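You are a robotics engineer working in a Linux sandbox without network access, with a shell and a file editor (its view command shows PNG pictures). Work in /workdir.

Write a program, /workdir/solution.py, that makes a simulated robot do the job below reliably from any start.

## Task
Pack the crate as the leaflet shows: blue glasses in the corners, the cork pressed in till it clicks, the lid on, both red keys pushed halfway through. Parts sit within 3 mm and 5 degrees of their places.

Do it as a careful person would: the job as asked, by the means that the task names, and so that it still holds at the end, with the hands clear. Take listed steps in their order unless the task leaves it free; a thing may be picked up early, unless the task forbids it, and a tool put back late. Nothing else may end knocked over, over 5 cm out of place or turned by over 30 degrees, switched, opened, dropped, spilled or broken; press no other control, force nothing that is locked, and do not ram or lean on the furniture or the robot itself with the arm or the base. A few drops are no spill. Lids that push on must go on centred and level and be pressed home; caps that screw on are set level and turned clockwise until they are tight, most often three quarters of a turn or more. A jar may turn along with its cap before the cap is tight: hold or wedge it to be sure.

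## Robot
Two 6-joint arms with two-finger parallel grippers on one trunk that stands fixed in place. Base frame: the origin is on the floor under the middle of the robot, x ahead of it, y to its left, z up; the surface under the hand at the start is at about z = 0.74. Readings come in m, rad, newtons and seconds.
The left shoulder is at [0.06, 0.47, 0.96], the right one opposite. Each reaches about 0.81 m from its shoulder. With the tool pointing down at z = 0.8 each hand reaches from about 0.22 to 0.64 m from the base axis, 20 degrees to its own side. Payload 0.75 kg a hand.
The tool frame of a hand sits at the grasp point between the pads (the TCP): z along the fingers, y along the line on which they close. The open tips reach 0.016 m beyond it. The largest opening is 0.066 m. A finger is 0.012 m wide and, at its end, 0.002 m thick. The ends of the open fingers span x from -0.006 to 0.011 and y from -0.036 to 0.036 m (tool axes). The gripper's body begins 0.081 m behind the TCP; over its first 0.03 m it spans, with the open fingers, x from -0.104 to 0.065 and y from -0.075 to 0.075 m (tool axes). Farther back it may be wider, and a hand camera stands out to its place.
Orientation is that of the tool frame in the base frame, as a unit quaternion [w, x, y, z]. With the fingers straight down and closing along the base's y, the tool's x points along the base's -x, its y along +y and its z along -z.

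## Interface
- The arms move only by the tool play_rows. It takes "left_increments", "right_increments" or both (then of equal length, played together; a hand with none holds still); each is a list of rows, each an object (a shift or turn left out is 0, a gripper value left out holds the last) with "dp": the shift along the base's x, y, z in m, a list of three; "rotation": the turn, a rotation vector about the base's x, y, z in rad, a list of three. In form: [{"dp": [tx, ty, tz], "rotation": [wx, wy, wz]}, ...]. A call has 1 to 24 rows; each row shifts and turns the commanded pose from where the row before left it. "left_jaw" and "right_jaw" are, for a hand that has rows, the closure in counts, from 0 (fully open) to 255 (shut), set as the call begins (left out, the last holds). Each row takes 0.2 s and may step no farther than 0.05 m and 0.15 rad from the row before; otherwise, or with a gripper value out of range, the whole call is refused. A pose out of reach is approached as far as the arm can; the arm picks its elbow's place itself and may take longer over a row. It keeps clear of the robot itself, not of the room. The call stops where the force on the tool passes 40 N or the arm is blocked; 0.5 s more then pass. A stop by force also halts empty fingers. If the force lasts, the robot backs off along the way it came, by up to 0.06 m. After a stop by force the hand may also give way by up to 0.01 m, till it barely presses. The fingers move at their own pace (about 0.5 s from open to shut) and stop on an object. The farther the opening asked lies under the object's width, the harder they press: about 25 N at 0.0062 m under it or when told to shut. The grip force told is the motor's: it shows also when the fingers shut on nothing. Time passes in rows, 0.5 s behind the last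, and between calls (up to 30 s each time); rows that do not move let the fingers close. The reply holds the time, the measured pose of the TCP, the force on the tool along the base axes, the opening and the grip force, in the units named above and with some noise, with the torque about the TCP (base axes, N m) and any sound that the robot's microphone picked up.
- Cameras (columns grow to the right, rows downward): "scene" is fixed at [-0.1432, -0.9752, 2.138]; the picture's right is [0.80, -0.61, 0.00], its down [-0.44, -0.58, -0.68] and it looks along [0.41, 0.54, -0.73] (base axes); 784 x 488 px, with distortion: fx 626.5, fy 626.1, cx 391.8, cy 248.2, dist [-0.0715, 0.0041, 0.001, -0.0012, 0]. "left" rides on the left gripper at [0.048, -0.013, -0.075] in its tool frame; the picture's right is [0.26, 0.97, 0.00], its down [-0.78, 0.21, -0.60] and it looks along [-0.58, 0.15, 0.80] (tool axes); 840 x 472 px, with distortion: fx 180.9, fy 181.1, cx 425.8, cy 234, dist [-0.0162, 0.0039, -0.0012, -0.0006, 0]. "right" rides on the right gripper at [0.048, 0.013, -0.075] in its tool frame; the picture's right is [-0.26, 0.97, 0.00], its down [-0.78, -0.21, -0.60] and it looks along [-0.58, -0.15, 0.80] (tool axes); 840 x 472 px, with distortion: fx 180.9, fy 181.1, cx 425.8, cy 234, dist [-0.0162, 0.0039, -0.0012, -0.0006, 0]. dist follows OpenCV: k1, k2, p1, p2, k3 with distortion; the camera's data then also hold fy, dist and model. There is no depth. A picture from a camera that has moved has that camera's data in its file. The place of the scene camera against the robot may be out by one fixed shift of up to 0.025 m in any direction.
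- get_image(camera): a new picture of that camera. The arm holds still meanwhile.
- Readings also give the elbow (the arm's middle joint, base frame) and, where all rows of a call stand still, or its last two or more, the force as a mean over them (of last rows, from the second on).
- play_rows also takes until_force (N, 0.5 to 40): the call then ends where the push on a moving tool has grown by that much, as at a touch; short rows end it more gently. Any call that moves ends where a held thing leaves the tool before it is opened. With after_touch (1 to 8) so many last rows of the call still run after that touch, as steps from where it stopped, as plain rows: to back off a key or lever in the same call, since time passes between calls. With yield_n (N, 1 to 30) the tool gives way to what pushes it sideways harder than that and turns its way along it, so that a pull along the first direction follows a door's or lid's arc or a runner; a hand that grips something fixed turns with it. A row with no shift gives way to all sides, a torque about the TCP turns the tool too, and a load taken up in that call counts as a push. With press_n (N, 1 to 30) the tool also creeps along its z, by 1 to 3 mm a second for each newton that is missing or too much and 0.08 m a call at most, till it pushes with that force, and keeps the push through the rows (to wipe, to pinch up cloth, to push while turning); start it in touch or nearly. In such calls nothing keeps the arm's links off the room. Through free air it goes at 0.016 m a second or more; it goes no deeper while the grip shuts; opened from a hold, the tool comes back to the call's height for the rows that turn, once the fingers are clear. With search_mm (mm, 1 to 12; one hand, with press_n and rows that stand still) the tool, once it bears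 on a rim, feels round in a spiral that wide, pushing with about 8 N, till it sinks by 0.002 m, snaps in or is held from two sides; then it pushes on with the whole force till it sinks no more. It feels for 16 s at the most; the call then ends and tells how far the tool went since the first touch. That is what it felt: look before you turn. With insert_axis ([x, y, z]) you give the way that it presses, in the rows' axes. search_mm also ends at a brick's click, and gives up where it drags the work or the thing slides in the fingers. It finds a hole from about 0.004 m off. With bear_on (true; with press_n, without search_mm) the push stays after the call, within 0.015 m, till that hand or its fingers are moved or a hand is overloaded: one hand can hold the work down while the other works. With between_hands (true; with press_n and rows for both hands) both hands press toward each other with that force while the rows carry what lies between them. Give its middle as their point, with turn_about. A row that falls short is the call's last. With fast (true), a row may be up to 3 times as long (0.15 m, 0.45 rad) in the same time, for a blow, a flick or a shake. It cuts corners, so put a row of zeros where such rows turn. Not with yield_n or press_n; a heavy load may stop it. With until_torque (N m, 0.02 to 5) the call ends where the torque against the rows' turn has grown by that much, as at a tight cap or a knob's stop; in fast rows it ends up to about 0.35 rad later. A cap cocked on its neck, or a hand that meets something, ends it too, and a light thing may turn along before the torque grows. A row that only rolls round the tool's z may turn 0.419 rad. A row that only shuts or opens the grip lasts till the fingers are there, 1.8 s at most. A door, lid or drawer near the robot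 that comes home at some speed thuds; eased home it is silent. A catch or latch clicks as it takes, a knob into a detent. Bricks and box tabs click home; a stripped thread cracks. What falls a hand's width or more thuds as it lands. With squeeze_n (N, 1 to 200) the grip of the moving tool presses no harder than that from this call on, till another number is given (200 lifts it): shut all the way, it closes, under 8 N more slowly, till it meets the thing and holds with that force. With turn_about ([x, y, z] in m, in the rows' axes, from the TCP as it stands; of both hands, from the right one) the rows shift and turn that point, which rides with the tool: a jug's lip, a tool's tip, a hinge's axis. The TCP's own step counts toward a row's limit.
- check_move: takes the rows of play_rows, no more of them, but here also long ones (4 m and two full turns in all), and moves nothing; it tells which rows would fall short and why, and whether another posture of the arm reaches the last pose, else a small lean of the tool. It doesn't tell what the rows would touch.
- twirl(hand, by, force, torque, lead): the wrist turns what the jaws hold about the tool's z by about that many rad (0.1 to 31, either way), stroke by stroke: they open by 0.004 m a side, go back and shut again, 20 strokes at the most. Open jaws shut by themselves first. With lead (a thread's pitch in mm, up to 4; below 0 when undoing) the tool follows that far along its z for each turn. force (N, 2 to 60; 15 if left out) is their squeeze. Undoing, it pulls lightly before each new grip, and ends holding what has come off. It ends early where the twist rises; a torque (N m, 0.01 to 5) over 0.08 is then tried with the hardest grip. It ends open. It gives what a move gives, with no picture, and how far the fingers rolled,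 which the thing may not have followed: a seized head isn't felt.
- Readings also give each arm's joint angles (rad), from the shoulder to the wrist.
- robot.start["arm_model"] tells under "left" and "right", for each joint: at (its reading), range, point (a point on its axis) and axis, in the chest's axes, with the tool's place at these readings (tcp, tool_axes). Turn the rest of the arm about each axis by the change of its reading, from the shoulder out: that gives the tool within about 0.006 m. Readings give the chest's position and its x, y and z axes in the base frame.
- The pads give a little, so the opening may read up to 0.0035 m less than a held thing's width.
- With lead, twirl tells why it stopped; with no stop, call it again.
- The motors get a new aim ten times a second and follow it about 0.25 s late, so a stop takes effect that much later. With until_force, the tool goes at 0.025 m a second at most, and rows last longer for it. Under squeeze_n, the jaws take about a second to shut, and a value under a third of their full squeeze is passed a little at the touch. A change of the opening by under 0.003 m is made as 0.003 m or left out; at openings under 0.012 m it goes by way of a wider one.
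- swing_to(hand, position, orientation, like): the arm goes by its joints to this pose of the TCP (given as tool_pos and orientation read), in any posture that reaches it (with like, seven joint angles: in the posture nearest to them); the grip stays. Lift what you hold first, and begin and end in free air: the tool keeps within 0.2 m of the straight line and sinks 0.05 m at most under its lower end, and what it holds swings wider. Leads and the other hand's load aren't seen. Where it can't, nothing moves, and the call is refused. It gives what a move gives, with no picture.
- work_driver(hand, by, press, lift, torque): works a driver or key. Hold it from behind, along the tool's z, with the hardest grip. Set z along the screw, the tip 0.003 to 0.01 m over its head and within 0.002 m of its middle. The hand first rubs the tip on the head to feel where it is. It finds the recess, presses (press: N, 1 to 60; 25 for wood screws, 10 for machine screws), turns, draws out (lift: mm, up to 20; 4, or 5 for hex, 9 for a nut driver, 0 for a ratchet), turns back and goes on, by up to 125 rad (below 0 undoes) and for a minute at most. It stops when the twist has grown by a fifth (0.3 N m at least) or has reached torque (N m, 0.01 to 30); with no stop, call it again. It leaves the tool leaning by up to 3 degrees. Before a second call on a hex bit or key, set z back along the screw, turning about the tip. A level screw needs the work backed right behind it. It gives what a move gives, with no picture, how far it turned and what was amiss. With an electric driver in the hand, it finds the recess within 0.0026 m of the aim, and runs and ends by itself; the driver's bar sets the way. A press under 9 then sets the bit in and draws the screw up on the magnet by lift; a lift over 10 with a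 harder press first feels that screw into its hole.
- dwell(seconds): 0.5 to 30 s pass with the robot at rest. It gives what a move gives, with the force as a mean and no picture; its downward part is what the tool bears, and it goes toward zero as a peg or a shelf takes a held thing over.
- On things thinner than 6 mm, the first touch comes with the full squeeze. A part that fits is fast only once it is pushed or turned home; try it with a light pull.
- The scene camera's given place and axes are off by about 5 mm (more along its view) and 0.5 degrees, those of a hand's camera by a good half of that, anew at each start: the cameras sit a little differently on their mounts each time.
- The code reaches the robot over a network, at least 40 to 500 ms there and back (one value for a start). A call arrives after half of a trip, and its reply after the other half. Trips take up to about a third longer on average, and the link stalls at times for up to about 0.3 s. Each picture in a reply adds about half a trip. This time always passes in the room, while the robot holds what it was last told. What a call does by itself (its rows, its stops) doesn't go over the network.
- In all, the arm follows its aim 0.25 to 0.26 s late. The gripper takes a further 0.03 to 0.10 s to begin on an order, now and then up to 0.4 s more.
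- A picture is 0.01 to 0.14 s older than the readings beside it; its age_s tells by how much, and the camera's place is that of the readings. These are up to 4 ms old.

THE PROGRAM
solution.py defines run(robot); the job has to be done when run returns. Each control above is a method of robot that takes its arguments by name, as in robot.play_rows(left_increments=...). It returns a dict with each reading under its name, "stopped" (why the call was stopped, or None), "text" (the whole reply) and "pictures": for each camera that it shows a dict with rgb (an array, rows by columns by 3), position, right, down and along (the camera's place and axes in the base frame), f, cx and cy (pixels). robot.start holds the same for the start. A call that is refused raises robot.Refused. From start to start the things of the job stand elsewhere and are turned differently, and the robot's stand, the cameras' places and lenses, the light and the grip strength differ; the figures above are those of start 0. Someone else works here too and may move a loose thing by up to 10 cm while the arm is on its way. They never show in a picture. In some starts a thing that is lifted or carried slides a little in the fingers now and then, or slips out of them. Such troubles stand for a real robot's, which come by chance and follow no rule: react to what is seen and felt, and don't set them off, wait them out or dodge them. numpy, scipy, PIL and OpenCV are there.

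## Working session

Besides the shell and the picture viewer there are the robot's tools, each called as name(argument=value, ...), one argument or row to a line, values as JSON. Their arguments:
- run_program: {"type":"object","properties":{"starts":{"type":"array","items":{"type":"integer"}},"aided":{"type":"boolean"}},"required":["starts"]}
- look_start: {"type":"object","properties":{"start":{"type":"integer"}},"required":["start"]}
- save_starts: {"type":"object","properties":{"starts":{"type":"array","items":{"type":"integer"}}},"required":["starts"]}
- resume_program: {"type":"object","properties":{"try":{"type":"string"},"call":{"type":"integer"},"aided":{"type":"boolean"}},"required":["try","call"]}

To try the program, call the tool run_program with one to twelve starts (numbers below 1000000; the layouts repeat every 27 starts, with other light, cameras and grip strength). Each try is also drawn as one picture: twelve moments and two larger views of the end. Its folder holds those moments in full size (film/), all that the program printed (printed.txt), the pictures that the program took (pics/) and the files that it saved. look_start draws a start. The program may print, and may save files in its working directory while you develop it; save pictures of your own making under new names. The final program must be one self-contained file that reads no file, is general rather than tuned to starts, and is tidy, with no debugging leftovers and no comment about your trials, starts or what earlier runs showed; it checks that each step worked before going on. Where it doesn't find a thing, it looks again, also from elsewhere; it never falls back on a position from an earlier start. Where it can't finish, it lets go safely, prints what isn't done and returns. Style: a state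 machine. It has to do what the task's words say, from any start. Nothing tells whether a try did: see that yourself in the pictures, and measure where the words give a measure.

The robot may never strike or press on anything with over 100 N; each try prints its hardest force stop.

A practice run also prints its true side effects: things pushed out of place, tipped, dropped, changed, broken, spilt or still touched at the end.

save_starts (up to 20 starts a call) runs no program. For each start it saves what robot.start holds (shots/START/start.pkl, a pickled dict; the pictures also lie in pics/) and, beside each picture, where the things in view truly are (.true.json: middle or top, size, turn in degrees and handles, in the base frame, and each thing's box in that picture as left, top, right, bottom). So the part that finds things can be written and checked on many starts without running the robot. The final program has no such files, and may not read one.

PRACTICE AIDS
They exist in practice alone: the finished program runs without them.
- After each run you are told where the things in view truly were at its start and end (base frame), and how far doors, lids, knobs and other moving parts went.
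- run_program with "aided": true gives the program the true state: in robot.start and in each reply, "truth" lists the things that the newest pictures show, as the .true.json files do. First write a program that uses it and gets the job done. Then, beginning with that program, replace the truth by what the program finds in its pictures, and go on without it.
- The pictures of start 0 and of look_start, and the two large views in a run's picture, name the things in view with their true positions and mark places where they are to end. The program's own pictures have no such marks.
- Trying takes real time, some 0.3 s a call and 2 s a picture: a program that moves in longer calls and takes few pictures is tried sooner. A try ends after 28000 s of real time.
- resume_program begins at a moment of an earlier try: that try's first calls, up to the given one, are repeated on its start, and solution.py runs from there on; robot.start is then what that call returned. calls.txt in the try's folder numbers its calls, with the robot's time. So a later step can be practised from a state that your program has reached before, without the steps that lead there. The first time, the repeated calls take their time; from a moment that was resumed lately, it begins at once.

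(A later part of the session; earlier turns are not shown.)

```bash
cd /workdir && cat runs/012_start5/log.txt | grep -v "sight\|found\|compare\|track" | cut -c1-200 | tail -n 70; cat src/h_plan.py
```

```text
  10   4   18 crate left [34.1 81.0 60.9 42.8 60.1 38.5]
  27  12   57 crate right [80.0 59.7 38.1 31.3 42.5 47.5]
  36  16   84 leaflet 0.79 [0.7 0.2 0.7]
  36  16   84 take crate left 0.1 [496.1 24.1 797.8] lean 10 stretch 0.542
  47  18  113   shut [-0.4 -0.2 -1.3] [-0.6 0.6 0.1] opening 8.6
  63  23  146 take divider with its slots up left 0.0 [533.3 309.4 769.0] lean 0 stretch 0.499
  74  25  169   shut [-0.5 1.3 -0.4] [-0.2 0.5 -0.1] opening 1.7999999999999998
  79  25  185   watcher [442.8 -92.5 889.7] [-0.5 0.3 -0.8]
  89  29  196   brink 5 [0.5 0.3 -0.5 0.1 -0.1 -0.0]
  90  29  198   probe [1.0 -1.1 1.9 -0.1 -0.1 -0.1] [0.2 -0.8 1.6]
  92  31  198   probed [0.5 -0.9 1.9 0.1 0.1 0.0]
  93  31  201   seated [0.1 0.8 -0.9 0.1 -0.0 -0.1] [0.8 -0.2 7.4] 1.7999999999999998 
  97  33  206   check [-0.3 1.2 0.0 0.3 0.1 -0.1]
  97  33  206 take divider with its slots up left 0.0 [565.5 310.1 769.4] lean 0 stretch 0.529
 110  35  234   shut [-1.1 1.1 -0.9] [-0.1 0.3 0.0] opening 1.7999999999999998
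 115  35  249   watcher [188.2 -157.4 887.5] [0.6 -0.2 -0.8]
 122  39  256   brink 2 [-0.2 0.5 0.5 0.6 0.3 0.3]
 123  39  258   probe [-0.7 0.5 1.6 0.4 0.1 0.0] [1.7 -0.7 1.7]
 125  41  258   probed [-0.4 0.7 2.1 0.5 -0.1 -0.0]
 126  41  262   seated [0.5 -0.3 0.4 -0.1 0.2 -0.2] [-0.3 1.1 5.5] 1.7999999999999998 
 130  43  266   check [0.3 -0.9 0.2 -0.2 0.1 -0.1]
 130  43  266 take divider with its slots down left 6.2 [597.3 309.8 769.2] lean 30 stretch 0.537
 142  45  292   shut [1.1 -0.7 -0.7] [0.2 -0.4 -0.2] opening 1.7999999999999998
 147  45  308   watcher [472.4 -99.1 886.7] [0.1 0.6 -0.8]
 155  49  317   brink 3 [0.2 0.4 -1.4 -0.3 0.5 -0.1]
 156  49  318   probe [-0.4 -0.1 2.1 -0.5 0.6 -0.2] [0.5 -1.4 1.1]
 158  51  318   probed [-0.8 0.1 1.9 -0.7 0.5 -0.3]
 159  51  322   seated [-1.7 -1.0 -1.2 -0.2 0.3 -0.1] [-1.8 4.8 1.6] 1.7999999999999998 
 163  53  327   check [-0.4 -0.4 -0.3 0.1 0.1 0.0]
 163  53  327 take divider with its slots down left 6.3 [629.3 310.2 769.8] lean 30 stretch 0.569
 175  55  353   shut [-1.0 1.0 -1.6] [0.2 -0.5 -0.2] opening 1.7999999999999998
 180  55  370   watcher [472.9 -36.3 887.2] [0.1 0.6 -0.8]
 189  59  380   brink 4 [0.1 -0.6 1.1 -0.4 -0.8 -0.3]
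 190  59  382   probe [-0.0 -1.8 -0.2 -0.5 -0.7 -0.2] [0.3 0.0 1.5]
 192  61  382   probed [-0.3 -0.5 -0.0 -0.2 -0.8 -0.1]
 193  61  386   seated [-0.5 1.6 -0.4 0.2 -0.3 0.1] [-2.4 4.0 5.1] 1.7999999999999998 
 197  63  390   check [-0.1 0.2 -0.1 0.1 -0.1 -0.2]
 197  63  390 take flask left 0.0 [454.2 355.2 780.2] lean 2 stretch 0.419
 209  65  414   shut [0.7 -0.4 -0.5] [-0.3 -0.2 -0.0] opening 23.4
 213  65  428   watcher [520.1 -26.1 887.1] [-0.1 0.6 -0.8]
 220  69  436   brink 2 [-0.0 0.7 0.5 0.3 -0.3 0.1]
 221  69  438   probe [-0.6 1.0 0.4 0.4 -0.2 -0.1] [0.3 -0.3 -0.1]
 222  69  440   seated [1.5 0.5 1.0 -0.2 -0.0 -0.2] [-0.2 1.4 13.5] 23.4 
 226  71  445   check [1.9 1.0 0.6 0.1 -0.6 -0.1]
 226  71  445 take cork left 2.3 [364.1 350.5 750.3] lean 11 stretch 0.346
 240  73  475   shut [0.5 -1.1 0.7] [-0.3 -0.1 0.3] opening 23.900000000000002
 243  73  483 trouble: there is no free way for the right hand
 243  73  483 END cpu 32.07612213
# ---------------------------------------------------------------- grasps and plans

CRUISE = TABLE + 0.13
Grasp = namedtuple("Grasp", "pose width opening cost twist")
Place = namedtuple("Place", "kind pose entry")
Plan = namedtuple("Plan", "cost arm thing grasp goal")


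def grasps_at(points, headings, leans, width, opening, cost=0.0, twist=0.0, base=np.eye(4)):
    """Tool poses in a thing's axes. Lengths in mm, angles in degrees; shutting turns the thing by `twist`."""
    return [Grasp(base @ frame(np.array(point) * MM - axes @ PAD, axes), width * MM, opening * MM, cost + ((lean - 5) / 25) ** 2, twist * DEG)
            for point, heading, lean in product(points, headings, leans) for axes in [pointing((heading + twist) * DEG, lean * DEG)]]


def grasps_of(thing, rough=False):
    """The ways to hold a thing; rough ones only serve to move it somewhere handier."""
    kind, all_round = thing.kind, range(0, 360, 15)
    if kind is Kinds.key:
        upright = abs(thing.pose[2, 2]) > 0.7
        if not rough:
            return grasps_at([(0, -15, 0)], (90, -90), range(-20, 50, 10), 12, 30) * upright
        base = np.eye(4) if upright else frame(rotation=about_y(-np.pi / 2))
        grasps = grasps_at([(0, 0, 0)], (0, 180), range(-40, 55, 5), 54, 66, 0.5, base=base)
        for twist in range(-45, 46, 15):
            grasps += grasps_at([(0, 0, 0)], (90, -90), range(0, 55, 5), 12 if upright else 16, 32 + abs(twist) / 3, (twist / 25) ** 2, twist, base)
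        return grasps
    if kind is Kinds.crate:
        return grasps_at([(-85.5, 0, 39), (85.5, 0, 39)], (90, -90), range(0, 45, 10), 9, 28)
    if kind is Kinds.rack:
        return grasps_at([(x, 0, 17) for x in RACK_SLOTS], (90, -90), range(0, 35, 10), 16, 28)
    if kind is Kinds.lid:
        return grasps_at([(0, 0, 23)], (0, 180), range(0, 54, 4), 17.2, 40)
    if kind is Kinds.flask:
        return grasps_at([(0, 0, 52.5)], all_round, range(0, 25, 10), 24.8, 44)
    if kind is Kinds.cork:
        return grasps_at([(0, 0, 15)], all_round, range(0, 45 if rough else 25, 10), 24.8, 42)
    if kind.shape is GLASS:
        return grasps_at([(0, 0, 58)], all_round, range(0, 45, 10), 40.2, 56)
    return grasps_at([(0, 0, 30)], (90, -90), range(-20, 45, 10), 3, 20)


def places_in_crate():
    """What goes where, in the leaflet's order. `entry` leads from a place to where the part comes free."""
    def place(kind, x, y, z, entry, yaw=0.0):
        return Place(kind, flat(x * MM, y * MM, z * MM, yaw), np.array(entry) * MM)

    over_walls = (0, 0, WALL_TOP - FLOOR)
    return [[place(Kinds.slots_up, a * PITCH / 2, 0, FLOOR, over_walls) for a in (1, -1)],
            [place(Kinds.slots_down, 0, a * PITCH / 2, FLOOR, over_walls, np.pi / 2) for a in (-1, 1)],
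            [place(Kinds.flask, 0, 0, FLOOR, over_walls)],
            [place(Kinds.cork, 0, 0, FLOOR + CORK_SEAT, (0, 0, 8))],
            [place(Kinds.blue, a * PITCH, b * PITCH, FLOOR, over_walls) for b, a in product((1, -1), repeat=2)],
            [place(Kinds.orange, a * PITCH, b * PITCH, FLOOR, over_walls) for a, b in ((0, 1), (1, 0), (-1, 0), (0, -1))],
            [place(Kinds.lid, 0, 0, POST_SHOULDER, (0, 0, POST_TOP - POST_SHOULDER))],
            [place(Kinds.key, 0, a * TENON, LID_TOP + 8, (0, -a * 35, 0)) for a in (-1, 1)]]


def alike(kind, pose):
    """The poses in which a thing fills the same place."""
    return [pose @ flat(0, 0, 0, yaw) for yaw in np.arange(0, 2 * np.pi - 1e-6, kind.period or 15 * DEG)]


def gap(shape, pose, other, other_pose, most):
    """The distance between two shapes, up to `most`."""
    between = inverse(pose) @ other_pose
    if size(apply(between, other.middle) - shape.middle) < shape.radius + other.radius + most:
        for solid, points in ((shape, apply(between, other.wire)), (other, apply(inverse(between), shape.wire))):
            points = points[((points > solid.low - most) & (points < solid.high + most)).all(1)]
            if len(points):
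                most = min(most, solid.distance(points).min())
    return most


def clearance(tool, opening, things, most=8 * MM):
    """The room round a hand. Its body must keep farther off than its fingers."""
    for shape, spare in ((fingers(round(opening / MM)), 0), (HAND_BODY, 6 * MM)):
        most = min(most, apply(tool, shape.vertices)[:, 2].min() - TABLE - 2 * spare + 2 * MM)
        for thing in things:
            if most > 0:
                most = gap(shape, tool, thing.shape, thing.pose, most + spare) - spare
    return most


def upward(tool):
    """The way up that keeps a thing midway between the fingers."""
    return unit(EZ - tool[2, 1] * tool[:3, 1])


def release_opening(grasp):
    return min(max(grasp.width + 7 * MM, 14 * MM), FULL_OPENING)


def held_pose(grasp):
    """The thing's pose in the tool's axes, once the fingers have shut."""
    axis = grasp.pose[:3, :3].T @ EZ if abs(grasp.pose[2, 1]) < 1e-6 else grasp.pose[:3, :3].T @ -EX
    return frame(PAD) @ frame(rotation=turn(grasp.twist * axis)) @ frame(-PAD) @ inverse(grasp.pose)


class Planner:
    """Picks the arm and the grasp by which a thing gets to one of several poses with the most ease and room."""

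    def __init__(self, arms, world):
        self.arms, self.world = arms, world

    def station(self, arm, tool, opening, offsets, things):
        """The cost of being at a pose and at some offsets from it."""
        poses = [shifted(tool, offset) for offset in ((0, 0, 0), *offsets)]
        strain = max(arm.strain(pose) for pose in poses)
        room = min(clearance(pose, opening, things) for pose in poses) if np.isfinite(strain) else 0
        return strain + (8 * MM / room - 1) if room > 1.2 * MM else np.inf

    def plan(self, thing, grasps, goals, entry=np.zeros(3), shunned=()):
        """`goals` are pairs of a pose and its own cost."""
        others = self.world.apart_from(thing)
        options = []
        for arm, grasp in product(self.arms, grasps):
            tool = thing.pose @ grasp.pose
            bound = grasp.cost + arm.strain(tool) + sum(2 for other, pose in shunned if other is arm and size(difference(pose, tool)[3:]) < 25 * DEG)
            if np.isfinite(bound):
                options.append((bound, arm, grasp, tool))
        best, known = None, {}
        for bound, arm, grasp, tool in sorted(options, key=lambda option: option[0]):
            if best and bound >= best.cost:
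                break
            cost = bound - arm.strain(tool) + self.station(arm, tool, grasp.opening, [0.03 * upward(tool)], others)
            if np.isinf(cost) or gap(HAND_BODY, tool, thing.shape, thing.pose, 4 * MM) < 4 * MM:
                continue
            back = inverse(held_pose(grasp))
            for goal, extra in goals:
                end = goal @ back
                if best and cost + extra >= best.cost:
                    continue
                key = (arm, grasp.width, (end.round(3) + 0.0).tobytes())
                if key not in known:
                    known[key] = self.station(arm, end, release_opening(grasp), [entry, entry + 0.025 * EZ], others)
                if cost + extra + known[key] < (best.cost if best else np.inf):
                    best = Plan(cost + extra + known[key], arm, thing, grasp, goal)
        return best


# ---------------------------------------------------------------- getting about


class Pilot:
    """Moves the hands over the things on the table, and takes pictures."""

    def __init__(self, arms, world):
        self.arms, self.world = arms, world

    def load(self, arm):
        return next((thing for thing in self.world.things if thing.parent is arm), None)

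    def other(self, arm):
        return self.arms[self.arms[0] is arm]

    def parts(self, arm, pose):
        """The hand and its load as shapes, with the tool at a pose."""
        load = self.load(arm)
        return [(fingers(round(arm.opening / MM)), pose), (HAND_BODY, pose)] + ([(load.shape, pose @ load.local)] if load else [])

    def lowest(self, arm, pose):
        return min(apply(at, shape.vertices)[:, 2].min() for shape, at in self.parts(arm, pose))

    def room(self, arm, pose, most):
        """The distance from a hand and its load to the other hand and the leaflet."""
        other = self.other(arm)
        around = self.parts(other, other.pose) + [(thing.shape, thing.pose) for thing in self.world.all(Kinds.leaflet)]
        return min(gap(*part, *obstacle, most) for part in self.parts(arm, pose) for obstacle in around)

    def raised(self, arm, pose, reach=0.596):
        """A pose lifted clear of everything on the table, and drawn in where that takes it out of reach."""
        pose = shifted(pose, max(CRUISE - self.lowest(arm, pose), 0) * EZ)
        outward = unit((apply(pose, -WRIST * EZ) - arm.shoulder) * (1, 1, 0))
        return shifted(pose, -1.1 * max(arm.stretch(pose) - reach, 0) * outward)

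    def rise(self, arm):
        pose = self.raised(arm, arm.pose)
        if pose[2, 3] > arm.pose[2, 3] + 8 * MM:
            arm.line(pose, 0.02)

    def travel(self, arm, goal):
        """Goes up, and over to above the goal."""
        self.rise(arm)
        start, goal, routes = arm.pose, self.raised(arm, goal), []
        for via in ([], [start], [goal], [start, goal]):
            stops = [arm.solve(pose, 0.605) for pose in [self.raised(arm, pose, 0.48) for pose in via] + [goal]]
            if any(joints is None for joints in stops):
                continue
            path = [joints for a, b in zip([arm.joints] + stops, stops) for joints in arm.sweep(a, b)]
            lifted = [arm.solve(self.raised(arm, arm.pose_at(joints), 0.6), 0.605) for joints in path]
            path = [old if new is None or size(new - old) > 0.5 else new for old, new in zip(path, lifted)]
            routes.append((min(self.room(arm, arm.pose_at(joints), 15 * MM) for joints in path), path))
            if routes[-1][0] >= min(15 * MM, self.room(arm, start, 15 * MM), self.room(arm, goal, 15 * MM)) - 1 * MM:
                break
        room, path = max(routes, key=lambda route: route[0], default=(0, None))
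        if room <= 0:
            raise Trouble(f"there is no free way for the {arm.hand} hand")
        arm.follow(path)

    def home(self, arm):
        return frame((0.39, 0.45 * arm.side, 0.98), pointing(0, 10 * DEG))

    def park(self, arm):
        if size(difference(self.home(arm), arm.pose)[:3]) > 0.03:
            self.travel(arm, self.home(arm))

    def viewpoint(self, arm, target, distance, turned=0.0, roll=0.0, aside=0.0):
        """A pose from which the camera sees a point, as steeply and from as near that distance as may be."""
        best = None
        for lean, factor, extra in product(np.arange(10, 55, 5) * DEG, (1, 1.13, 1.27, 1.42, 1.6), (0, -0.3, 0.3)):
            axes = pointing(arm.heading(target) + turned + extra, lean, roll)
            pose = frame(target - axes @ (arm.mount[:3, 3] + factor * distance * unit(np.array([-0.1, np.tan(aside), 1]))), axes)
            cost = lean / (15 * DEG) + 6 * (factor - 1) + 2 * abs(extra) + 0.5 * arm.strain(pose)
            if cost < (best[0] if best else np.inf) and self.lowest(arm, pose) > CRUISE and self.room(arm, pose, 0.03) >= 0.03:
                best = cost, pose

    def post(self, arm, thing, tools):
        """Takes an idle hand to where it best sees what the other one holds at the first of some poses."""
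        worker, view = self.other(arm), copy(arm.view)
        busy = [part for tool in tools for part in self.parts(worker, tool)]
        pose = tools[0] @ thing.local
        target = apply(pose, thing.shape.middle)
        hiding = busy[:2] + [(other.shape, other.pose) for other in self.world.things if size(other.middle - target) < 0.15 and other is not thing]
        view.screens = [(fingers(round(arm.opening / MM)), inverse(arm.mount))]
        own = unit(target - apply(tools[0], worker.mount[:3, 3]))

        def worth(tool):
            strain, back = arm.strain(tool), inverse(tool @ arm.mount)
            if strain > 3 or (abs(view.project(apply(back, target)) - view.centre + (0, 100)) > (330, 110)).any():
                return 0
            count = Trace(view, thing.shape, back @ pose, [(shape, back @ at) for shape, at in hiding], 4.0).count
            return count * (1.1 - (own @ unit(target - inverse(back)[:3, 3])) ** 2) / (1 + 0.1 * strain)

        options = [(1.4 * worth(arm.pose), arm.pose)]
        for bearing, distance, aside, lean in product(np.arange(-150, 151, 20) * DEG, (0.17, 0.21, 0.25, 0.29), (-1, 0, 1), (15 * DEG, 40 * DEG)):
            bearing += arm.heading(target)
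            axes = pointing(bearing + aside * 50 * DEG, lean)
            tool = self.raised(arm, frame(target - distance * about_z(bearing)[:, 0] - axes @ arm.mount[:3, 3], axes))
            options.append((worth(tool), tool))
        for value, tool in sorted(options, key=lambda option: -option[0]):
            if value > 0 and min(gap(*part, *obstacle, 0.035) for part in self.parts(arm, tool) for obstacle in busy) >= 0.035:
                if tool is not options[0][1]:
                    self.travel(arm, tool)
                return True
        return False

    def look(self, arm):
        view, other = arm.look(), self.other(arm)
        view.screens += [(shape, inverse(view.pose) @ pose) for shape, pose in self.parts(other, other.pose)[:2]]
        return view

    def look_at(self, arm, target, distance, *angles):
        """A list of one view of a point, or of none if no pose gives one."""
        pose = self.viewpoint(arm, np.array(target), distance, *angles)
        if pose is None:
            return []
        self.travel(arm, pose)
        return [self.look(arm)]
```

```bash
cd /workdir && cat src/e_arm.py src/d_models.py
```

```text
# ---------------------------------------------------------------- arms

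UPPER_ARM, ELBOW_OFFSET, FOREARM, WRIST = 0.30594, 0.1974, 0.3, 0.1997
JOINT_LOW = np.array([-3.0, -1.7, 0.3, -2.6, 0.3, -2.9])
JOINT_HIGH = np.array([3.0, 1.17, 3.0, 2.6, 2.1, 2.9])
TURNABOUT = np.array([1, 1, 3, 2, 2, 2]) * MM
STIFFNESS = np.array([240, 240, 200, 140, 140, 100])
FULL_OPENING = 0.066
FLICK = np.array([0, 0, 0, 0, 0, 0.017])  # more than the dead band of the robot's own solver, which then solves anew


def about_z(angle):
    c, s = np.cos(angle), np.sin(angle)
    return np.array([[c, -s, 0], [s, c, 0], [0, 0, 1]])


def about_y(angle):
    c, s = np.cos(angle), np.sin(angle)
    return np.array([[c, 0, s], [0, 1, 0], [-s, 0, c]])


def pointing(heading, lean=0.0, roll=0.0):
    """Tool axes: fingers down, leaning towards the heading, then rolled about themselves."""
    return about_z(heading) @ about_y(np.pi - lean) @ about_z(roll)


class Arm:
    """One arm. It takes and gives true poses; the motors' readings and soft joints stay inside."""

    def __init__(self, robot, hand):
        self.robot, self.hand = robot, hand
        self.side = 1 if hand == "left" else -1
        self.shoulder = np.array([0.06, 0.47 * self.side, 0.96])
        self.signs = np.array([-1, 1, 1, -1, 1, -1]) if hand == "left" else np.ones(6)
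        self.errors = np.zeros(9)
        axes = np.array([[0.256 * self.side, 0.96666, 0], [-0.7759, 0.20527 * self.side, -0.5965], [-0.5765, 0.1531 * self.side, 0.8026]])
        self.mount = frame((0.048, -0.013 * self.side, -0.075), turn(turn_of(axes.T)))
        self.learnt = np.zeros((2, 6))
        self.slack = np.zeros(6)
        self.aim = self.view = None
        self._read(robot.start)
        self.told_mount = inverse(self._forward(self.joints)) @ View(robot.start["pictures"][hand]).pose

    # -- kinematics

    def _forward(self, joints):
        waist = about_z(joints[0])
        forearm = waist @ about_y(joints[1] + joints[2])
        axes = forearm @ about_z(joints[3]) @ about_y(joints[4]) @ about_z(joints[5])
        upper = waist @ about_y(joints[1] + ELBOW_OFFSET)[:, 2]
        return frame(self.shoulder + UPPER_ARM * upper + FOREARM * forearm[:, 2] + WRIST * axes[:, 2], axes)

    def _jacobian(self, joints, point=(0, 0, 0)):
        here = self._forward(joints) @ frame(point)
        return np.array([difference(self._forward(joints + step) @ frame(point), here) for step in np.eye(6) * 1e-5]).T / 1e-5

    def pose_at(self, joints, errors=None):
        """The tool's true pose at these readings; `errors` are joint offsets and the stand's shift."""
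        errors = self.errors if errors is None else errors
        return shifted(self._forward(joints + errors[:6]), errors[6:])

    @property
    def pose(self):
        return self.pose_at(self.joints)

    def stretch(self, pose):
        """Distance from the shoulder to the wrist."""
        return size(pose[:3, 3] - WRIST * pose[:3, 2] - self.shoulder - self.errors[6:])

    def solve(self, pose, reach=0.603):
        """The readings at which the tool truly has this pose, or None."""
        wrist = pose[:3, 3] - WRIST * pose[:3, 2] - self.shoulder - self.errors[6:]
        span = size(wrist)
        if not 0.12 < span < reach:
            return None
        waist, slope = np.arctan2(wrist[1], wrist[0]), np.arccos(wrist[2] / span)
        upper = slope - np.arccos((UPPER_ARM**2 + span**2 - FOREARM**2) / (2 * UPPER_ARM * span)) - ELBOW_OFFSET
        fore = slope + np.arccos((FOREARM**2 + span**2 - UPPER_ARM**2) / (2 * FOREARM * span))
        rest = (about_z(waist) @ about_y(fore)).T @ pose[:3, :3]
        angles = np.arctan2(rest[1, 2], rest[0, 2]), np.arccos(np.clip(rest[2, 2], -1, 1)), np.arctan2(rest[2, 1], -rest[2, 0])
        joints = np.array([waist, upper, fore - upper, *angles]) - self.errors[:6]
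        return joints if (joints > JOINT_LOW).all() and (joints < JOINT_HIGH).all() else None

    def strain(self, pose):
        """How awkward a pose is: 0 for an easy one, infinite for one out of reach."""
        joints, stretch = self.solve(pose, 0.6), self.stretch(pose)
        if joints is None or stretch < 0.27 or joints[4] < 0.45:
            return np.inf
        excess = [(stretch - 0.56) / 0.025, (0.38 - stretch) / 0.05, (0.9 - joints[4]) / 0.4, (abs(joints[5]) - 1.6) / 1.0]
        return (np.clip(excess, 0, None) ** 2).sum()

    def heading(self, point):
        return np.arctan2(point[1] - self.shoulder[1], point[0] - self.shoulder[0])

    # -- soft joints

    def _read(self, reply):
        joints = np.delete(reply[self.hand + "_joint angles"], 2) * self.signs
        miss = reply[self.hand + "_tool_pos"] - self._forward(joints)[:3, 3]
        self.joints = joints + np.linalg.pinv(self._jacobian(joints)[:3], 0.05) @ miss
        self.opening = reply[self.hand + "_grip_width"]
        self.force = np.array(reply[self.hand + "_force"])
        self.reply = reply

    def _lag(self, joints, slack):
        """How far the aim must lead each joint; `slack` is -1 or 1 for a joint that moves that way."""
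        forearm = FOREARM * np.sin(joints[1] + joints[2])
        wrist = UPPER_ARM * np.sin(joints[1] + ELBOW_OFFSET) + forearm
        back = np.array([-2.7, -3.6 - 85 * wrist, -6.6 - 25 * forearm, -2.5, -5, -3]) * MM + self.learnt[0]
        ahead = np.array([2.9, 8 - 25 * wrist, 1, 2.3, 1, 3.2]) * MM + self.learnt[1]
        return (back + ahead) / 2 + slack * (ahead - back) / 2

    def _send(self, aims, **options):
        """Plays the aims as rows, split where one would be too long."""
        rows = []
        for aim in aims:
            step = difference(self._forward(aim), self._forward(self.aim))
            count = int(max(size(step[:3]) / 0.049, size(step[3:]) / 0.147)) + 1
            rows += [{"dp": (step[:3] / count).tolist(), "rotation": (step[3:] / count).tolist()}] * count
            self.aim = aim
        for first in range(0, len(rows), 24):
            self._read(self.robot.play_rows(**{self.hand + "_increments": rows[first:first + 24]}, **options))
            if self.reply["stopped"]:
                self.slack = np.zeros(6)
                self.aim = self.joints + self._lag(self.joints, self.slack)
                raise Trouble(f"the {self.hand} arm was stopped: {self.reply['stopped']}")

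    def follow(self, path, free=True):
        """Goes along a list of readings, leading each joint by its lag."""
        before, aims, travel = self.joints, [], np.zeros(6)
        extra = self.aim - before - self._lag(before, self.slack)
        for joints in path:
            step = joints - before
            travel = np.where(step * travel < 0, 0, travel) + step
            slack = (self.slack + step / TURNABOUT).clip(-1, 1)
            if not aims and abs(slack - self.slack)[1] > 0.7:
                aims += [before + self._lag(before, 0.85 * slack) + extra] * 2
            extra = extra * np.exp(-abs(step) / 0.04)
            self.slack, before = slack, joints
            aims.append(joints + self._lag(joints, slack) + extra)
        self._send(aims + aims[-1:])
        if free and abs(travel[1]) > 0.05:
            self.learnt[int(travel[1] > 0), 1] += 0.4 * np.clip(path[-1][1] - self.joints[1], -0.02, 0.02)

    def line(self, pose, pace=0.015, free=True):
        """Moves the tool straight to a pose, by `pace` a row."""
        here = self.pose
        step = difference(pose, here)
        count = int(max(size(step[:3]) / pace, size(step[3:]) / (5 * pace))) + 1
        path = [self.solve(stepped(here, step * (k + 1) / count), 0.6055) for k in range(count)]
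        if any(joints is None for joints in path):
            raise Trouble(f"the {self.hand} arm cannot go straight there")
        self.follow(path, free)

    def sweep(self, start, goal):
        """Readings on the way between two sets of them, eased at both ends."""
        step = difference(self.pose_at(goal), self.pose_at(start))
        count = int(max(size(step[:3]) / 0.028, size(step[3:]) / 0.1, size(goal - start) / 0.13)) + 2
        share = np.arange(1, count + 1) / count
        return list(start + np.outer(share - np.sin(2 * np.pi * share) / 14, goal - start))

    def creep(self, pose, point, across=0.9 * MM, lever=0.03):
        """Comes down onto a pose in small steps, while the wrist takes out the sideways miss at a point of the tool."""
        scale = np.array([1, 1, 0.1])
        for _ in range(11):
            miss = difference(pose @ frame(point), self.pose @ frame(point))
            if miss[2] > -1.2 * MM and size(miss[:2]) + lever * abs(miss[5]) < across:
                break
            slopes = self._jacobian(self.joints + self.errors[:6], point)
            onward = np.r_[miss[:2] * (size(miss[:2]) > 3 * MM), np.clip(miss[2] + 0.8 * MM, -2.5 * MM, 0), 0, 0, 0]
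            step = np.linalg.solve(slopes.T @ slopes + 0.02**2 * np.eye(6), slopes.T @ onward)
            wrist, wanted = slopes[[0, 1, 5], 3:] * scale[:, None], (miss - onward)[[0, 1, 5]] * scale
            step[3:] += 0.6 * np.linalg.solve(wrist.T @ wrist + 0.03**2 * np.eye(3), wrist.T @ wanted).clip(-0.02, 0.02)
            aim = self.aim + step
            self._send([aim - FLICK, aim, aim])
            across += 0.05 * MM

    def press(self, force, point):
        """Bears straight down at a point of the tool for a moment; gives what was heard."""
        rest = self.aim
        give = -force * self._jacobian(self.joints + self.errors[:6], point)[2] / STIFFNESS
        self._send([rest + give * min(k / 8, 1) for k in range(1, 12)])
        pressed = self.reply
        self._send([rest + give * share for share in (0.6, 0.3, 0, 0)])
        return pressed

    def swing(self, pose):
        """Lets the robot swing the arm through free air, which also makes its aim known."""
        joints = self.solve(pose)
        aim = self._forward(joints)
        quaternion = np.roll(Rotation.from_matrix(aim[:3, :3]).as_quat(), 1)
        like = np.insert(joints * self.signs, 2, 0)
        self._read(self.robot.swing_to(hand=self.hand, position=aim[:3, 3].tolist(), orientation=quaternion.tolist(), like=like.tolist()))
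        self.aim, self.slack = joints, np.zeros(6)

    def jaws(self, opening):
        counts = int(np.clip(round(255 * (1 - opening / FULL_OPENING)), 0, 255))
        self._send([self.aim] * 4, **{self.hand + "_jaw": counts})

    # -- camera

    def look(self):
        view = View(self.robot.get_image(camera=self.hand)["pictures"][self.hand])
        crept = difference(view.pose @ inverse(self.told_mount), self._forward(self.joints))
        self.joints = self.joints + np.linalg.pinv(self._jacobian(self.joints), 0.01) @ crept
        self.view = self.place_view(view, self.joints, self.opening)
        return view

    def place_view(self, view, joints, opening):
        """Gives a view its camera's pose, as far as the arm's errors are known by now."""
        view.arm, view.joints, view.opening = self, joints, opening
        view.pose = self.pose_at(joints) @ self.mount
        view.screens = [(fingers(round(opening / MM)), inverse(self.mount))]
        return view
# ---------------------------------------------------------------- the things, in millimetres

FLOOR, WALL_TOP, POST_SHOULDER, LID_TOP, POST_TOP = 7.5, 51.0, 81.0, 89.0, 115.7
PITCH, TENON, CORK_SEAT = 55.0, 94.5, 49.2
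BOARD, RAIL_TOP, RACK_SLOTS, TRAY = 8.0, 22.7, -11.6 + 34 * np.arange(4), 4.0


def crate_shape():
    """Origin under its middle; the posts stand on its y axis."""
    wall, chamfer, hole = WALL_TOP, POST_TOP - 4.2, 106.3
    solids = [box((-90, 90), (-90, 90), (0, FLOOR))]
    edges = stack(rectangle(90, 90, 0), rectangle(90, 90, wall)) + stack(rectangle(81, 81, FLOOR), rectangle(81, 81, wall))
    for a, b in product((-1, 1), repeat=2):
        for at in (b * PITCH / 2 - 1.9, b * PITCH / 2 + 1.9):
            edges += [((81 * a, at, 10), (81 * a, at, 46)), ((at, 81 * a, 10), (at, 81 * a, 46))]
        near, far = (30 * a, 90 * b), (30 * a, 99 * b)
        edges += loop([(*far, 0), (*far, POST_SHOULDER), (*near, POST_SHOULDER), (*near, wall)])[:3]
        for y in (90 * b, 99 * b):
            edges += [((15 * a, y, POST_SHOULDER), (30 * a, y, POST_SHOULDER)), ((15 * a, y, POST_SHOULDER), (15 * a, y, chamfer))]
    for b in (-1, 1):
        post, top = (90 * b, 99 * b), rectangle(13, 2.5, POST_TOP, (0, TENON * b))
        solids += [box((-90, 90), (81 * b, 90 * b), (0, wall)), box((81 * b, 90 * b), (-90, 90), (0, wall)),
                   box((-30, 30), post, (0, POST_SHOULDER)), box((-15, 15), post, (0, LID_TOP)),
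                   box((-15, -6.4), post, (0, chamfer)), box((6.4, 15), post, (0, chamfer)),
                   [*box((-15, 15), post, (hole, chamfer)), *top]]
        edges += loop(top) + [((-30, 99 * b, 0), (30, 99 * b, 0))]
        for y in post:
            edges += loop([(-6.4, y, LID_TOP), (6.4, y, LID_TOP), (6.4, y, hole), (-6.4, y, hole)]) + [((-15, y, chamfer), (15, y, chamfer))]
    return Shape(solids, edges)


def divider_shape(slots_up):
    """Origin under its middle; it runs along its y axis."""
    half = [(23.8, 42), (25.7, 35), (25.7, 20.5), (29.3, 20.5), (29.3, 35), (31.2, 42), (81.5, 42), (84, 35), (84, 7), (81.5, 0)]
    profile = [(y, z if slots_up else 42 - z) for y, z in half + [(-y, z) for y, z in half[::-1]]]
    faces = [[(x, y, z) for y, z in profile] for x in (-1.5, 1.5)]
    return Shape([faces[0] + faces[1]], loop(faces[0]) + loop(faces[1]))


def rack_shape():
    """Origin under the middle of its board; the rails run along its y axis."""
    solids, edges = [box((-103.5, 103.5), (-109, 109), (0, BOARD))], stack(rectangle(103.5, 109, 0), rectangle(103.5, 109, BOARD))
    for x, b in product(RACK_SLOTS, (-1, 1)):
        solids.append(box((x + 2.4 * b, x + 8 * b), (-70, 70), (BOARD, RAIL_TOP)))
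        edges += loop(rectangle(2.8, 70, RAIL_TOP, (x + 5.2 * b, 0))) + [((x + 8 * b, -70, BOARD), (x + 8 * b, 70, BOARD))]
    return Shape(solids, edges)


def lid_shape():
    """Origin under its middle; the slots lie on its y axis."""
    edges = stack(rectangle(90.2, 112.2, 0), rectangle(90.2, 112.2, 7.8)) + stack(rectangle(49.8, 8.8, 8), rectangle(49.6, 8.6, 33.6))
    for b in (-1, 1):
        edges += loop(rectangle(15.8, 5.2, 7.8, (0, TENON * b)))
    return Shape([box((-90, 90), (-112, 112), (0, 7.8)), box((-49.6, 49.6), (-8.6, 8.6), (0, 33.6))], edges)


def key_shape():
    """Origin at its middle; it runs along its y axis."""
    loops = [[(a * x, y, b * z) for a, b in ((1, 1), (-1, 1), (-1, -1), (1, -1))]
             for x, y, z in ((4, -27, 6), (6, -20, 8), (6, 20, 8), (4, 27, 6))]
    return Shape([np.concatenate(loops)], stack(*loops))


def leaflet_shape():
    """Origin at the middle of its foot; it leans back along its x axis."""
    sheet = [(height * np.sin(0.5), y, 1 + height * np.cos(0.5)) for y, height in ((-210, 0), (210, 0), (210, 297), (-210, 297))]
    return Shape([sheet + [(145, y, z) for y in (-210, 210) for z in (0, 260)]], loop(sheet))


def joined(parts):
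    """One shape of several, each with a pose."""
    return Shape([apply(pose, corners) / MM for shape, pose in parts for corners in shape.corners],
                 np.concatenate([apply(pose, shape.edges) / MM for shape, pose in parts]))


CRATE, RACK, LID, KEY, LEAFLET = crate_shape(), rack_shape(), lid_shape(), key_shape(), leaflet_shape()
SLOTS_UP, SLOTS_DOWN = divider_shape(True), divider_shape(False)
FLASK = Round([[(23.3, 0), (23.3, 34.5), (12.4, 46)], [(12.4, 46), (12.4, 57.2)]], [(23.3, 0), (23.3, 34.5), (12.4, 57.2), (9.4, 57.2)])
CORK = Round([[(8, 0), (8.8, 8)], [(12.4, 8), (12.4, 20)]], [(8, 0), (12.4, 8), (12.4, 20)])
GLASS = Round([[(17.1, 0), (20.7, 70)]], [(20.7, 70), (18.6, 70), (14.5, 7.8), (17.1, 0)], opaque=False)

FINGER_POINTS = np.array([
    (10.8, -0.3, 14.8), (-1.1, -0.4, 15.1), (-23.7, 5.7, -48.4), (8.5, 1.8, 14.7), (19.3, 24.2, -38.4), (2.3, 1.5, -2.5),
    (-16.6, 6.6, -56.0), (10.4, 5.6, -43.8), (15.0, 7.1, -56.0), (18.8, 7.8, -59.0), (18.8, 7.8, -70.4), (19.2, 25.9, -59.1),
    (19.0, 26.1, -70.4), (-18.1, 7.1, -60.0), (-18.1, 7.0, -70.5), (12.0, 7.6, -62.3), (0.2, 7.4, -62.3), (-11.4, 7.2, -62.3)])
KNUCKLE = np.array([(24 + 6.5 * np.cos(a), y, -52.5 + 7 * np.sin(a)) for a in np.arange(10) * np.pi / 5 for y in (7, 26.5)])
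BLADE = np.array([*box((-1.5, 11), (0, 2), (15.5,)), (21.5, 5, -38), (21.5, 25, -38), (-26, 6, -50), *box((-32,), (9, 26), (-52,)),
                  *box((-22, 21), (8, 26), (-72,))])
PAD = np.array([5, 0, 12]) * MM
HAND_BODY = Shape([box((-24, 18), (-76, 76), (-98, -70)), box((-42, 31), (-25, 25), (-145, -90)), box((18, 66), (-24, 24), (-94, -71)),
                   [*box((-112, -42), (-23, 23), (-140,)), (-112, 23, -100), (-112, -23, -100), *box((-100, -58), (-23, 23), (-94,))],
                   box((-36, 36), (-36, 36), (-225, -145))])


def both_fingers(points, opening):
    """The points of the finger on the +y side, and their mirror image, at an opening in metres."""
    points = np.asarray(points, float) + (0, opening / MM / 2, 0)
    return [points, points * (1, -1, 1)]


def finger_marks(points=FINGER_POINTS):
    """The fingers' edges and screw holes that their own camera sees."""
    edges = [points[[a, b]] for a, b in ((0, 1), (1, 2), (3, 4), (5, 6), (5, 7), (6, 8), (9, 10), (11, 12), (13, 14))]
    return edges + [edge for centre in points[15:] for edge in loop(centre + circle(1.15, 0, 6)[:, [0, 2, 1]])]


@lru_cache(maxsize=None)
def fingers(millimetres):
    """Both fingers at an opening, as solids."""
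    return Shape(both_fingers(BLADE, millimetres * MM) + both_fingers(KNUCKLE, millimetres * MM))


def marked_fingers(opening, points=FINGER_POINTS):
    """Both fingers at an opening, with the marks by which the camera's mounting is measured."""
    solids = both_fingers(KNUCKLE * (0.95, 1, 1), opening) + both_fingers(box((-17, 19), (8.6, 25), (-70, -60)), opening)
    return Shape(solids, np.concatenate(both_fingers(finger_marks(points), opening)))
```

```bash
cd /workdir && cat src/a_head.py src/b_shape.py src/g_world.py
```

```text
"""Packs the crate of the cordial set as its leaflet shows."""
from collections import namedtuple
from copy import copy
from functools import cached_property, lru_cache
from itertools import product

import cv2
import numpy as np
from scipy.optimize import least_squares
from scipy.spatial import ConvexHull, cKDTree
from scipy.spatial.transform import Rotation

MM = 1e-3
DEG = np.pi / 180
TABLE = 0.74
HANDS = ("left", "right")
EX, EY, EZ = np.eye(3)


class Trouble(Exception):
    """A step did not work; the state machine decides what follows."""


# ---------------------------------------------------------------- geometry


def turn(vector):
    """Rotation matrix of a rotation vector."""
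    return cv2.Rodrigues(np.asarray(vector, float))[0]


def turn_of(matrix):
    """Rotation vector of a rotation matrix."""
    return Rotation.from_matrix(matrix[:3, :3]).as_rotvec()


def frame(position=(0, 0, 0), rotation=None):
    pose = np.eye(4)
    pose[:3, 3] = position
    if rotation is not None:
        pose[:3, :3] = rotation
    return pose


def flat(x, y, z=TABLE, yaw=0.0):
    """Pose of an upright thing."""
    return frame((x, y, z), turn(yaw * EZ))


def inverse(pose):
    back = pose[:3, :3].T
    return frame(-back @ pose[:3, 3], back)


def apply(pose, points):
    return np.asarray(points) @ pose[:3, :3].T + pose[:3, 3]


def nudge(step):
    """Pose of six numbers: a shift and a rotation vector."""
    return frame(step[:3], turn(step[3:6]))


def shifted(pose, shift):
    return frame(pose[:3, 3] + shift, pose[:3, :3])


def difference(pose, other):
    """Shift and turn, in the outer axes, that lead from `other` to `pose`."""
    return np.r_[pose[:3, 3] - other[:3, 3], turn_of(pose[:3, :3] @ other[:3, :3].T)]


def stepped(pose, step):
    """The pose after a shift and a turn about its own origin, in the outer axes."""
    return frame(pose[:3, 3] + step[:3], turn(step[3:6]) @ pose[:3, :3])


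def yaw_of(pose):
    return np.arctan2(pose[1, 0], pose[0, 0])


def tilt_of(pose):
    return np.arccos(np.clip(pose[2, 2], -1, 1))


def wrap(angle, period=2 * np.pi):
    return (angle + period / 2) % period - period / 2


def unit(vector):
    return vector / np.maximum(np.linalg.norm(vector, axis=-1, keepdims=True), 1e-12)


def size(vector):
    return float(np.linalg.norm(vector))
# ---------------------------------------------------------------- shapes


def box(xs, ys, zs):
    return np.array(list(product(xs, ys, zs)), float)


def loop(points):
    return [(a, b) for a, b in zip(points, [*points[1:], points[0]])]


def rectangle(x, y, z, centre=(0, 0)):
    return [(centre[0] + a * x, centre[1] + b * y, z) for a, b in ((1, 1), (-1, 1), (-1, -1), (1, -1))]


def circle(radius, z, count=24):
    angles = np.arange(count) * 2 * np.pi / count
    return np.c_[radius * np.cos(angles), radius * np.sin(angles), np.full(count, z)]


def stack(*loops):
    """The edges of a solid through loops with equally many corners."""
    return [edge for points in loops for edge in loop(points)] + [pair for a, b in zip(loops, loops[1:]) for pair in zip(a, b)]


class Shape:
    """A rigid thing, given in millimetres: convex solids, and the edges that show in a picture."""

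    def __init__(self, solids, edges=(), opaque=True):
        self.corners = [np.array(solid, float) * MM for solid in solids]
        self.hulls = [ConvexHull(corners) for corners in self.corners]
        faces = [np.unique(hull.equations.round(7), axis=0) for hull in self.hulls]
        most = max(len(f) for f in faces)
        self.faces = np.array([f[np.arange(most) % len(f)] for f in faces])
        self.edges = np.array(edges, float).reshape(-1, 2, 3) * MM
        self.opaque = opaque
        self.vertices = np.concatenate(self.corners)
        self.low, self.high = self.vertices.min(0), self.vertices.max(0)
        self.middle = (self.low + self.high) / 2
        self.radius = np.linalg.norm(self.vertices - self.middle, axis=1).max()

    def outline(self, eye):
        """The edges to look for from a point of view."""
        return self.edges

    def hides(self, eye, points, margin):
        """Which of the points are out of sight behind the solids, grown by the margin."""
        rays, middle = points - eye, self.middle - eye
        nearest = (rays @ middle / (rays * rays).sum(1)).clip(0, 1)
        close = np.linalg.norm(nearest[:, None] * rays - middle, axis=1) < self.radius + abs(margin)
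        if close.any():
            normals, offsets = self.faces[..., :3], self.faces[..., 3]
            start = normals @ eye + offsets - margin
            slope = (rays[close] @ normals.reshape(-1, 3).T).reshape(-1, *start.shape)
            crossing = -start / np.where(np.abs(slope) < 1e-12, 1e-12, slope)
            entry = np.where(slope < 0, crossing, 0).max(2).clip(0)
            leave = np.where(slope >= 0, crossing, 1).min(2).clip(max=1)
            close[close] = (entry < leave).any(1)
        return close

    def distance(self, points):
        """A lower bound of each point's distance from the solids; negative inside."""
        heights = (points @ self.faces[..., :3].reshape(-1, 3).T).reshape(len(points), *self.faces.shape[:2])
        return (heights + self.faces[..., 3]).max(2).min(1)

    @cached_property
    def wire(self):
        """Points every few millimetres along the creases of the solids."""
        points = [self.vertices]
        for hull in self.hulls:
            for face, (corners, beside) in enumerate(zip(hull.simplices, hull.neighbors)):
                for k, other in enumerate(beside):
                    if other > face and hull.equations[face, :3] @ hull.equations[other, :3] < 0.99:
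                        a, b = hull.points[np.delete(corners, k)]
                        points.append(np.linspace(a, b, int(size(b - a) / (5 * MM)) + 2)[1:-1])
        points = np.concatenate(points)
        return points[np.unique((points / (2 * MM)).round(), axis=0, return_index=True)[1]]

    @cached_property
    def cloud(self):
        """Points spread through the solids, and points spread round them."""
        random = np.random.default_rng(0)
        inner = random.uniform(self.low, self.high, (3000, 3))
        rim = 4 * MM + 0.15 * self.radius
        outer = random.uniform(self.low - rim, self.high + rim, (600, 3))
        return inner[self.distance(inner) < -0.5 * MM][:70], outer[self.distance(outer) > 0]


class Round(Shape):
    """A thing turned on a lathe: runs of (radius, height) that each make a convex solid, and rings."""

    def __init__(self, runs, rings, opaque=True):
        solids = [np.concatenate([circle(*point, 12) for point in run]) for run in runs]
        super().__init__(solids, [edge for ring in rings for edge in loop(circle(*ring))], opaque)
        self.flanks = np.array([pair for run in runs for pair in zip(run, run[1:])], float) * MM

    def outline(self, eye):
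        radii, heights = self.flanks[..., 0], self.flanks[..., 1]
        taper = (radii[:, 1] - radii[:, 0]) / (heights[:, 1] - heights[:, 0])
        cosine = (radii[:, 0] + taper * (eye[2] - heights[:, 0])) / max(size(eye[:2]), 1e-6)
        radii = radii * (abs(cosine) < 1)[:, None]
        sides = []
        for sign in (-1, 1):
            angle = (np.arctan2(eye[1], eye[0]) + sign * np.arccos(cosine.clip(-1, 1)))[:, None]
            sides.append(np.dstack([radii * np.cos(angle), radii * np.sin(angle), np.where(radii > 0, heights, self.middle[2])]))
        return np.concatenate([self.edges, *sides])
# ---------------------------------------------------------------- what stands on the table

WOOD, BROWN = Tint(29, 14, 0.27, 0.12), Tint(19, 18, 0.14, 0.08)
RED, GREEN, BLUE, ORANGE = Tint(3, 11, 0.38, 0.15), Tint(130, 22, 0.3, 0.1), Tint(228, 22, 0.35, 0.15), Tint(21, 14, 0.5, 0.3)


class Kind:
    """A sort of thing. `period` is the turn after which it looks the same, 0 if round; `rests` are its ways to lie."""

    def __init__(self, name, shape, tint, period, rests=(), wobble=0.7 * DEG, tight=False):
        self.name, self.shape, self.tint, self.period, self.wobble, self.tight = name, shape, tint, period, wobble, tight
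        self.rests = [frame(rotation=turn(vector)) for vector in ((0, 0, 0), *rests)]
        for rest in self.rests:
            rest[:3, 3] = -apply(rest, shape.middle) * (1, 1, 0) - apply(rest, shape.vertices)[:, 2].min() * EZ


def rack_places():
    return [frame((x * MM, 0, BOARD * MM)) for x in RACK_SLOTS]


class Kinds:
    crate = Kind("crate", CRATE, WOOD, np.pi)
    rack = Kind("rack", RACK, WOOD, 2 * np.pi)
    full_rack = Kind("rack", joined([(RACK, np.eye(4)), *zip([SLOTS_UP] * 2 + [SLOTS_DOWN] * 2, rack_places())]), WOOD, 2 * np.pi)
    leaflet = Kind("leaflet", LEAFLET, None, 2 * np.pi)
    slots_up = Kind("divider with its slots up", SLOTS_UP, None, np.pi, tight=True)
    slots_down = Kind("divider with its slots down", SLOTS_DOWN, None, np.pi, tight=True)
    flask = Kind("flask", FLASK, GREEN, 0, wobble=8 * DEG)
    cork = Kind("cork", CORK, BROWN, 0, wobble=4 * DEG)
    blue = Kind("blue glass", GLASS, BLUE, 0)
    orange = Kind("orange glass", GLASS, ORANGE, 0)
    lid = Kind("lid", LID, WOOD, np.pi, tight=True)
    key = Kind("key", KEY, RED, np.pi, [(0, np.pi / 2, 0)], 7 * DEG)


class Thing:
    """One thing, at a pose relative to what carries it: an arm, another thing or the room."""

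    def __init__(self, kind, local, parent=None):
        self.kind, self.shape, self.local, self.parent = kind, kind.shape, local, parent

    @property
    def pose(self):
        return self.local if self.parent is None else self.parent.pose @ self.local

    @property
    def middle(self):
        return apply(self.pose, self.shape.middle)

    def put(self, pose, parent=None):
        self.local, self.parent = pose if parent is None else inverse(parent.pose) @ pose, parent


def in_view(view, things):
    """Things as shapes with poses in a camera's axes."""
    back = inverse(view.pose)
    return [(thing.shape, back @ thing.pose) for thing in things]


Match = namedtuple("Match", "pose support tint count")


class Chart(Picture):
    """The table seen from straight above, pieced together from views."""

    CELL, CORNER, CELLS, LEVEL = 3 * MM, np.array([0.15, -0.66]), (250, 440), TABLE + 16 * MM

    def __init__(self, views):
        self.places = self.CORNER + self.CELL * np.moveaxis(np.indices(self.CELLS), 0, -1)
        points = np.dstack([self.places, np.full(self.CELLS, self.LEVEL)]).reshape(-1, 3)
        colour, total = np.full((len(points), 3), 5e-7), np.full(len(points), 1e-6)
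        for view in views:
            seen = apply(inverse(view.pose), points)
            weight = ((view.pose[2, 3] - self.LEVEL) / (seen * seen).sum(1)) ** 4
            good = weight > 0.5
            good[good] = view.shows(seen[good])
            colour += (weight * good)[:, None] * view.sample(view.project(seen).reshape(*self.CELLS, 2)).reshape(-1, 3)
            total += weight * good
        super().__init__((colour / total[:, None]).reshape(*self.CELLS, 3).astype(np.float32))

    def footprint(self, points, middle, cells):
        """The outline of points, filled, in a picture whose corner lies at `middle` less half its size."""
        image = np.zeros(cells, np.uint8)
        corners = ((points[:, :2] - middle) / self.CELL + np.array(cells) // 2)[:, ::-1]
        cv2.fillConvexPoly(image, cv2.convexHull((corners * 16).round().astype(np.int32)), 255, cv2.LINE_AA, 4)
        return image.astype(np.float32) / 255

    def seeds(self, kind, rest, taken, count):
        """Poses at which the chart has the kind's tint and outline, away from the taken things."""
        period = kind.period or 2 * np.pi * (rest[2, 2] < 0.9)
        yaws = np.arange(0, period + 1e-9 * (period == 0), 10 * DEG)
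        free = np.ones(self.CELLS, np.float32)
        for thing in taken:
            free *= 1 - self.footprint(apply(thing.pose, thing.shape.vertices), self.places[self.CELLS[0] // 2, self.CELLS[1] // 2], self.CELLS)
        stain, grain, scores = self.stain(kind.tint) * free, self.grain(0.7) * free[..., None], []
        for yaw in yaws:
            inner = self.footprint(apply(flat(0, 0, 0, yaw) @ rest, kind.shape.vertices), 0, [2 * int(kind.shape.radius / self.CELL) + 13] * 2)
            outer = cv2.dilate(inner, np.ones((9, 9))) - cv2.dilate(inner, np.ones((3, 3)))
            rim = Picture(np.dstack([inner] * 3)).grain(0.7)
            rim = rim / np.linalg.norm(rim, axis=2).sum()
            scores.append(cv2.filter2D(stain, -1, inner / inner.sum() - 0.6 * outer / outer.sum())
                          + sum(cv2.filter2D(grain[..., k], -1, 1.5 * rim[..., k]) for k in range(2)))
        scores, seeds = np.array(scores), []
        while len(seeds) < count and scores.max() > 0.3:
            k, row, column = np.unravel_index(scores.argmax(), scores.shape)
            seeds.append(flat(*self.places[row, column], yaw=yaws[k]) @ rest)
            near = np.linalg.norm(self.places - self.places[row, column], axis=2) < 0.8 * kind.shape.radius
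            square = np.ptp(kind.shape.vertices[:, :2], axis=0).std() < 0.15 * kind.shape.radius
            scores[(abs(wrap(yaws - yaws[k], period or 1)) < (45 * DEG if square else 9))[:, None, None] & near] = 0
        return seeds


class World:
    """The things that have been found."""

    def __init__(self):
        self.things = []

    def all(self, *kinds):
        return [thing for thing in self.things if thing.kind in kinds]

    def one(self, kind):
        return next(iter(self.all(kind)), None)

    def add(self, kind, pose, parent=None):
        self.things.append(Thing(kind, pose, parent))
        return self.things[-1]

    def apart_from(self, *things):
        return [thing for thing in self.things if thing not in things]

    def ground(self, point):
        """The height of what lies under a point."""
        rack = self.one(Kinds.rack)
        on_board = rack and (abs(apply(inverse(rack.pose), point)[:2]) < RACK.high[:2]).all()
        return TABLE + BOARD * MM * bool(on_board)

    def whole(self, thing, without=None):
        """A thing and those that sit tightly in it, and the shape that they make together."""
        group = [thing] + [other for other in self.things if other.parent is thing and other.kind.tight and other is not without]
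        return group, joined([(thing.shape, np.eye(4))] + [(other.shape, other.local) for other in group[1:]]) if group[1:] else thing.shape

    def match(self, kind, pose, views, spread, others, most=4):
        """Fits a thing near a pose to the views that show it best."""
        centre = frame(apply(pose, kind.shape.middle))
        sights = []
        for view in views:
            back, around = inverse(view.pose), in_view(view, others)
            share = view.shows(apply(back @ pose, kind.shape.cloud[0]), around).mean()
            if share > 0.15:
                sights.append((share / size(centre[:3, 3] - view.pose[:3, 3]) ** 2, (view, kind.shape, back @ centre, inverse(centre) @ pose, around)))
        sights = [sight for _, sight in sorted(sights, key=lambda entry: -entry[0])[:most]]
        if not sights:
            return Match(pose, 0.0, 0.0, 0)
        fit = refit(sights, 1.5 * spread, hunt(sights, spread, kind.tint, 300)[[0, 6]], (4, 2.5, 2))
        pose = centre @ nudge(fit.x) @ inverse(centre) @ pose
        tint = 1.0
        if kind.tint:
            patches = [(Patch(view, shape, kind.tint, outer @ nudge(fit.x) @ inner, around), outer @ nudge(fit.x) @ inner) for view, shape, outer, inner, around in sights]
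            tint = np.average([patch.means(seen[None])[0][0] for patch, seen in patches], weights=[patch.share + 1e-6 for patch, _ in patches])
        return Match(pose, fit.support, tint, fit.count)

    def candidates(self, kind, chart, views, count):
        """Matches of a kind, best first, apart from the things that are known."""
        small = kind.shape.radius < 0.04
        taken = [thing for thing in self.things if not (small and thing.kind is Kinds.rack)]
        spread = np.array([7 * MM, 7 * MM, 2.5 * MM, kind.wobble, kind.wobble, 6 * DEG if kind.period else 0.1 * DEG])
        matches = []
        for rest in kind.rests:
            for seed in chart.seeds(kind, rest, taken, count):
                seed[2, 3] += self.ground(seed[:3, 3]) - TABLE + TRAY * MM * (kind.shape is GLASS)
                matches.append(self.match(kind, seed, views, spread, self.things))
        return sorted(matches, key=lambda match: -match.support * min(match.tint + 0.3, 1))
```

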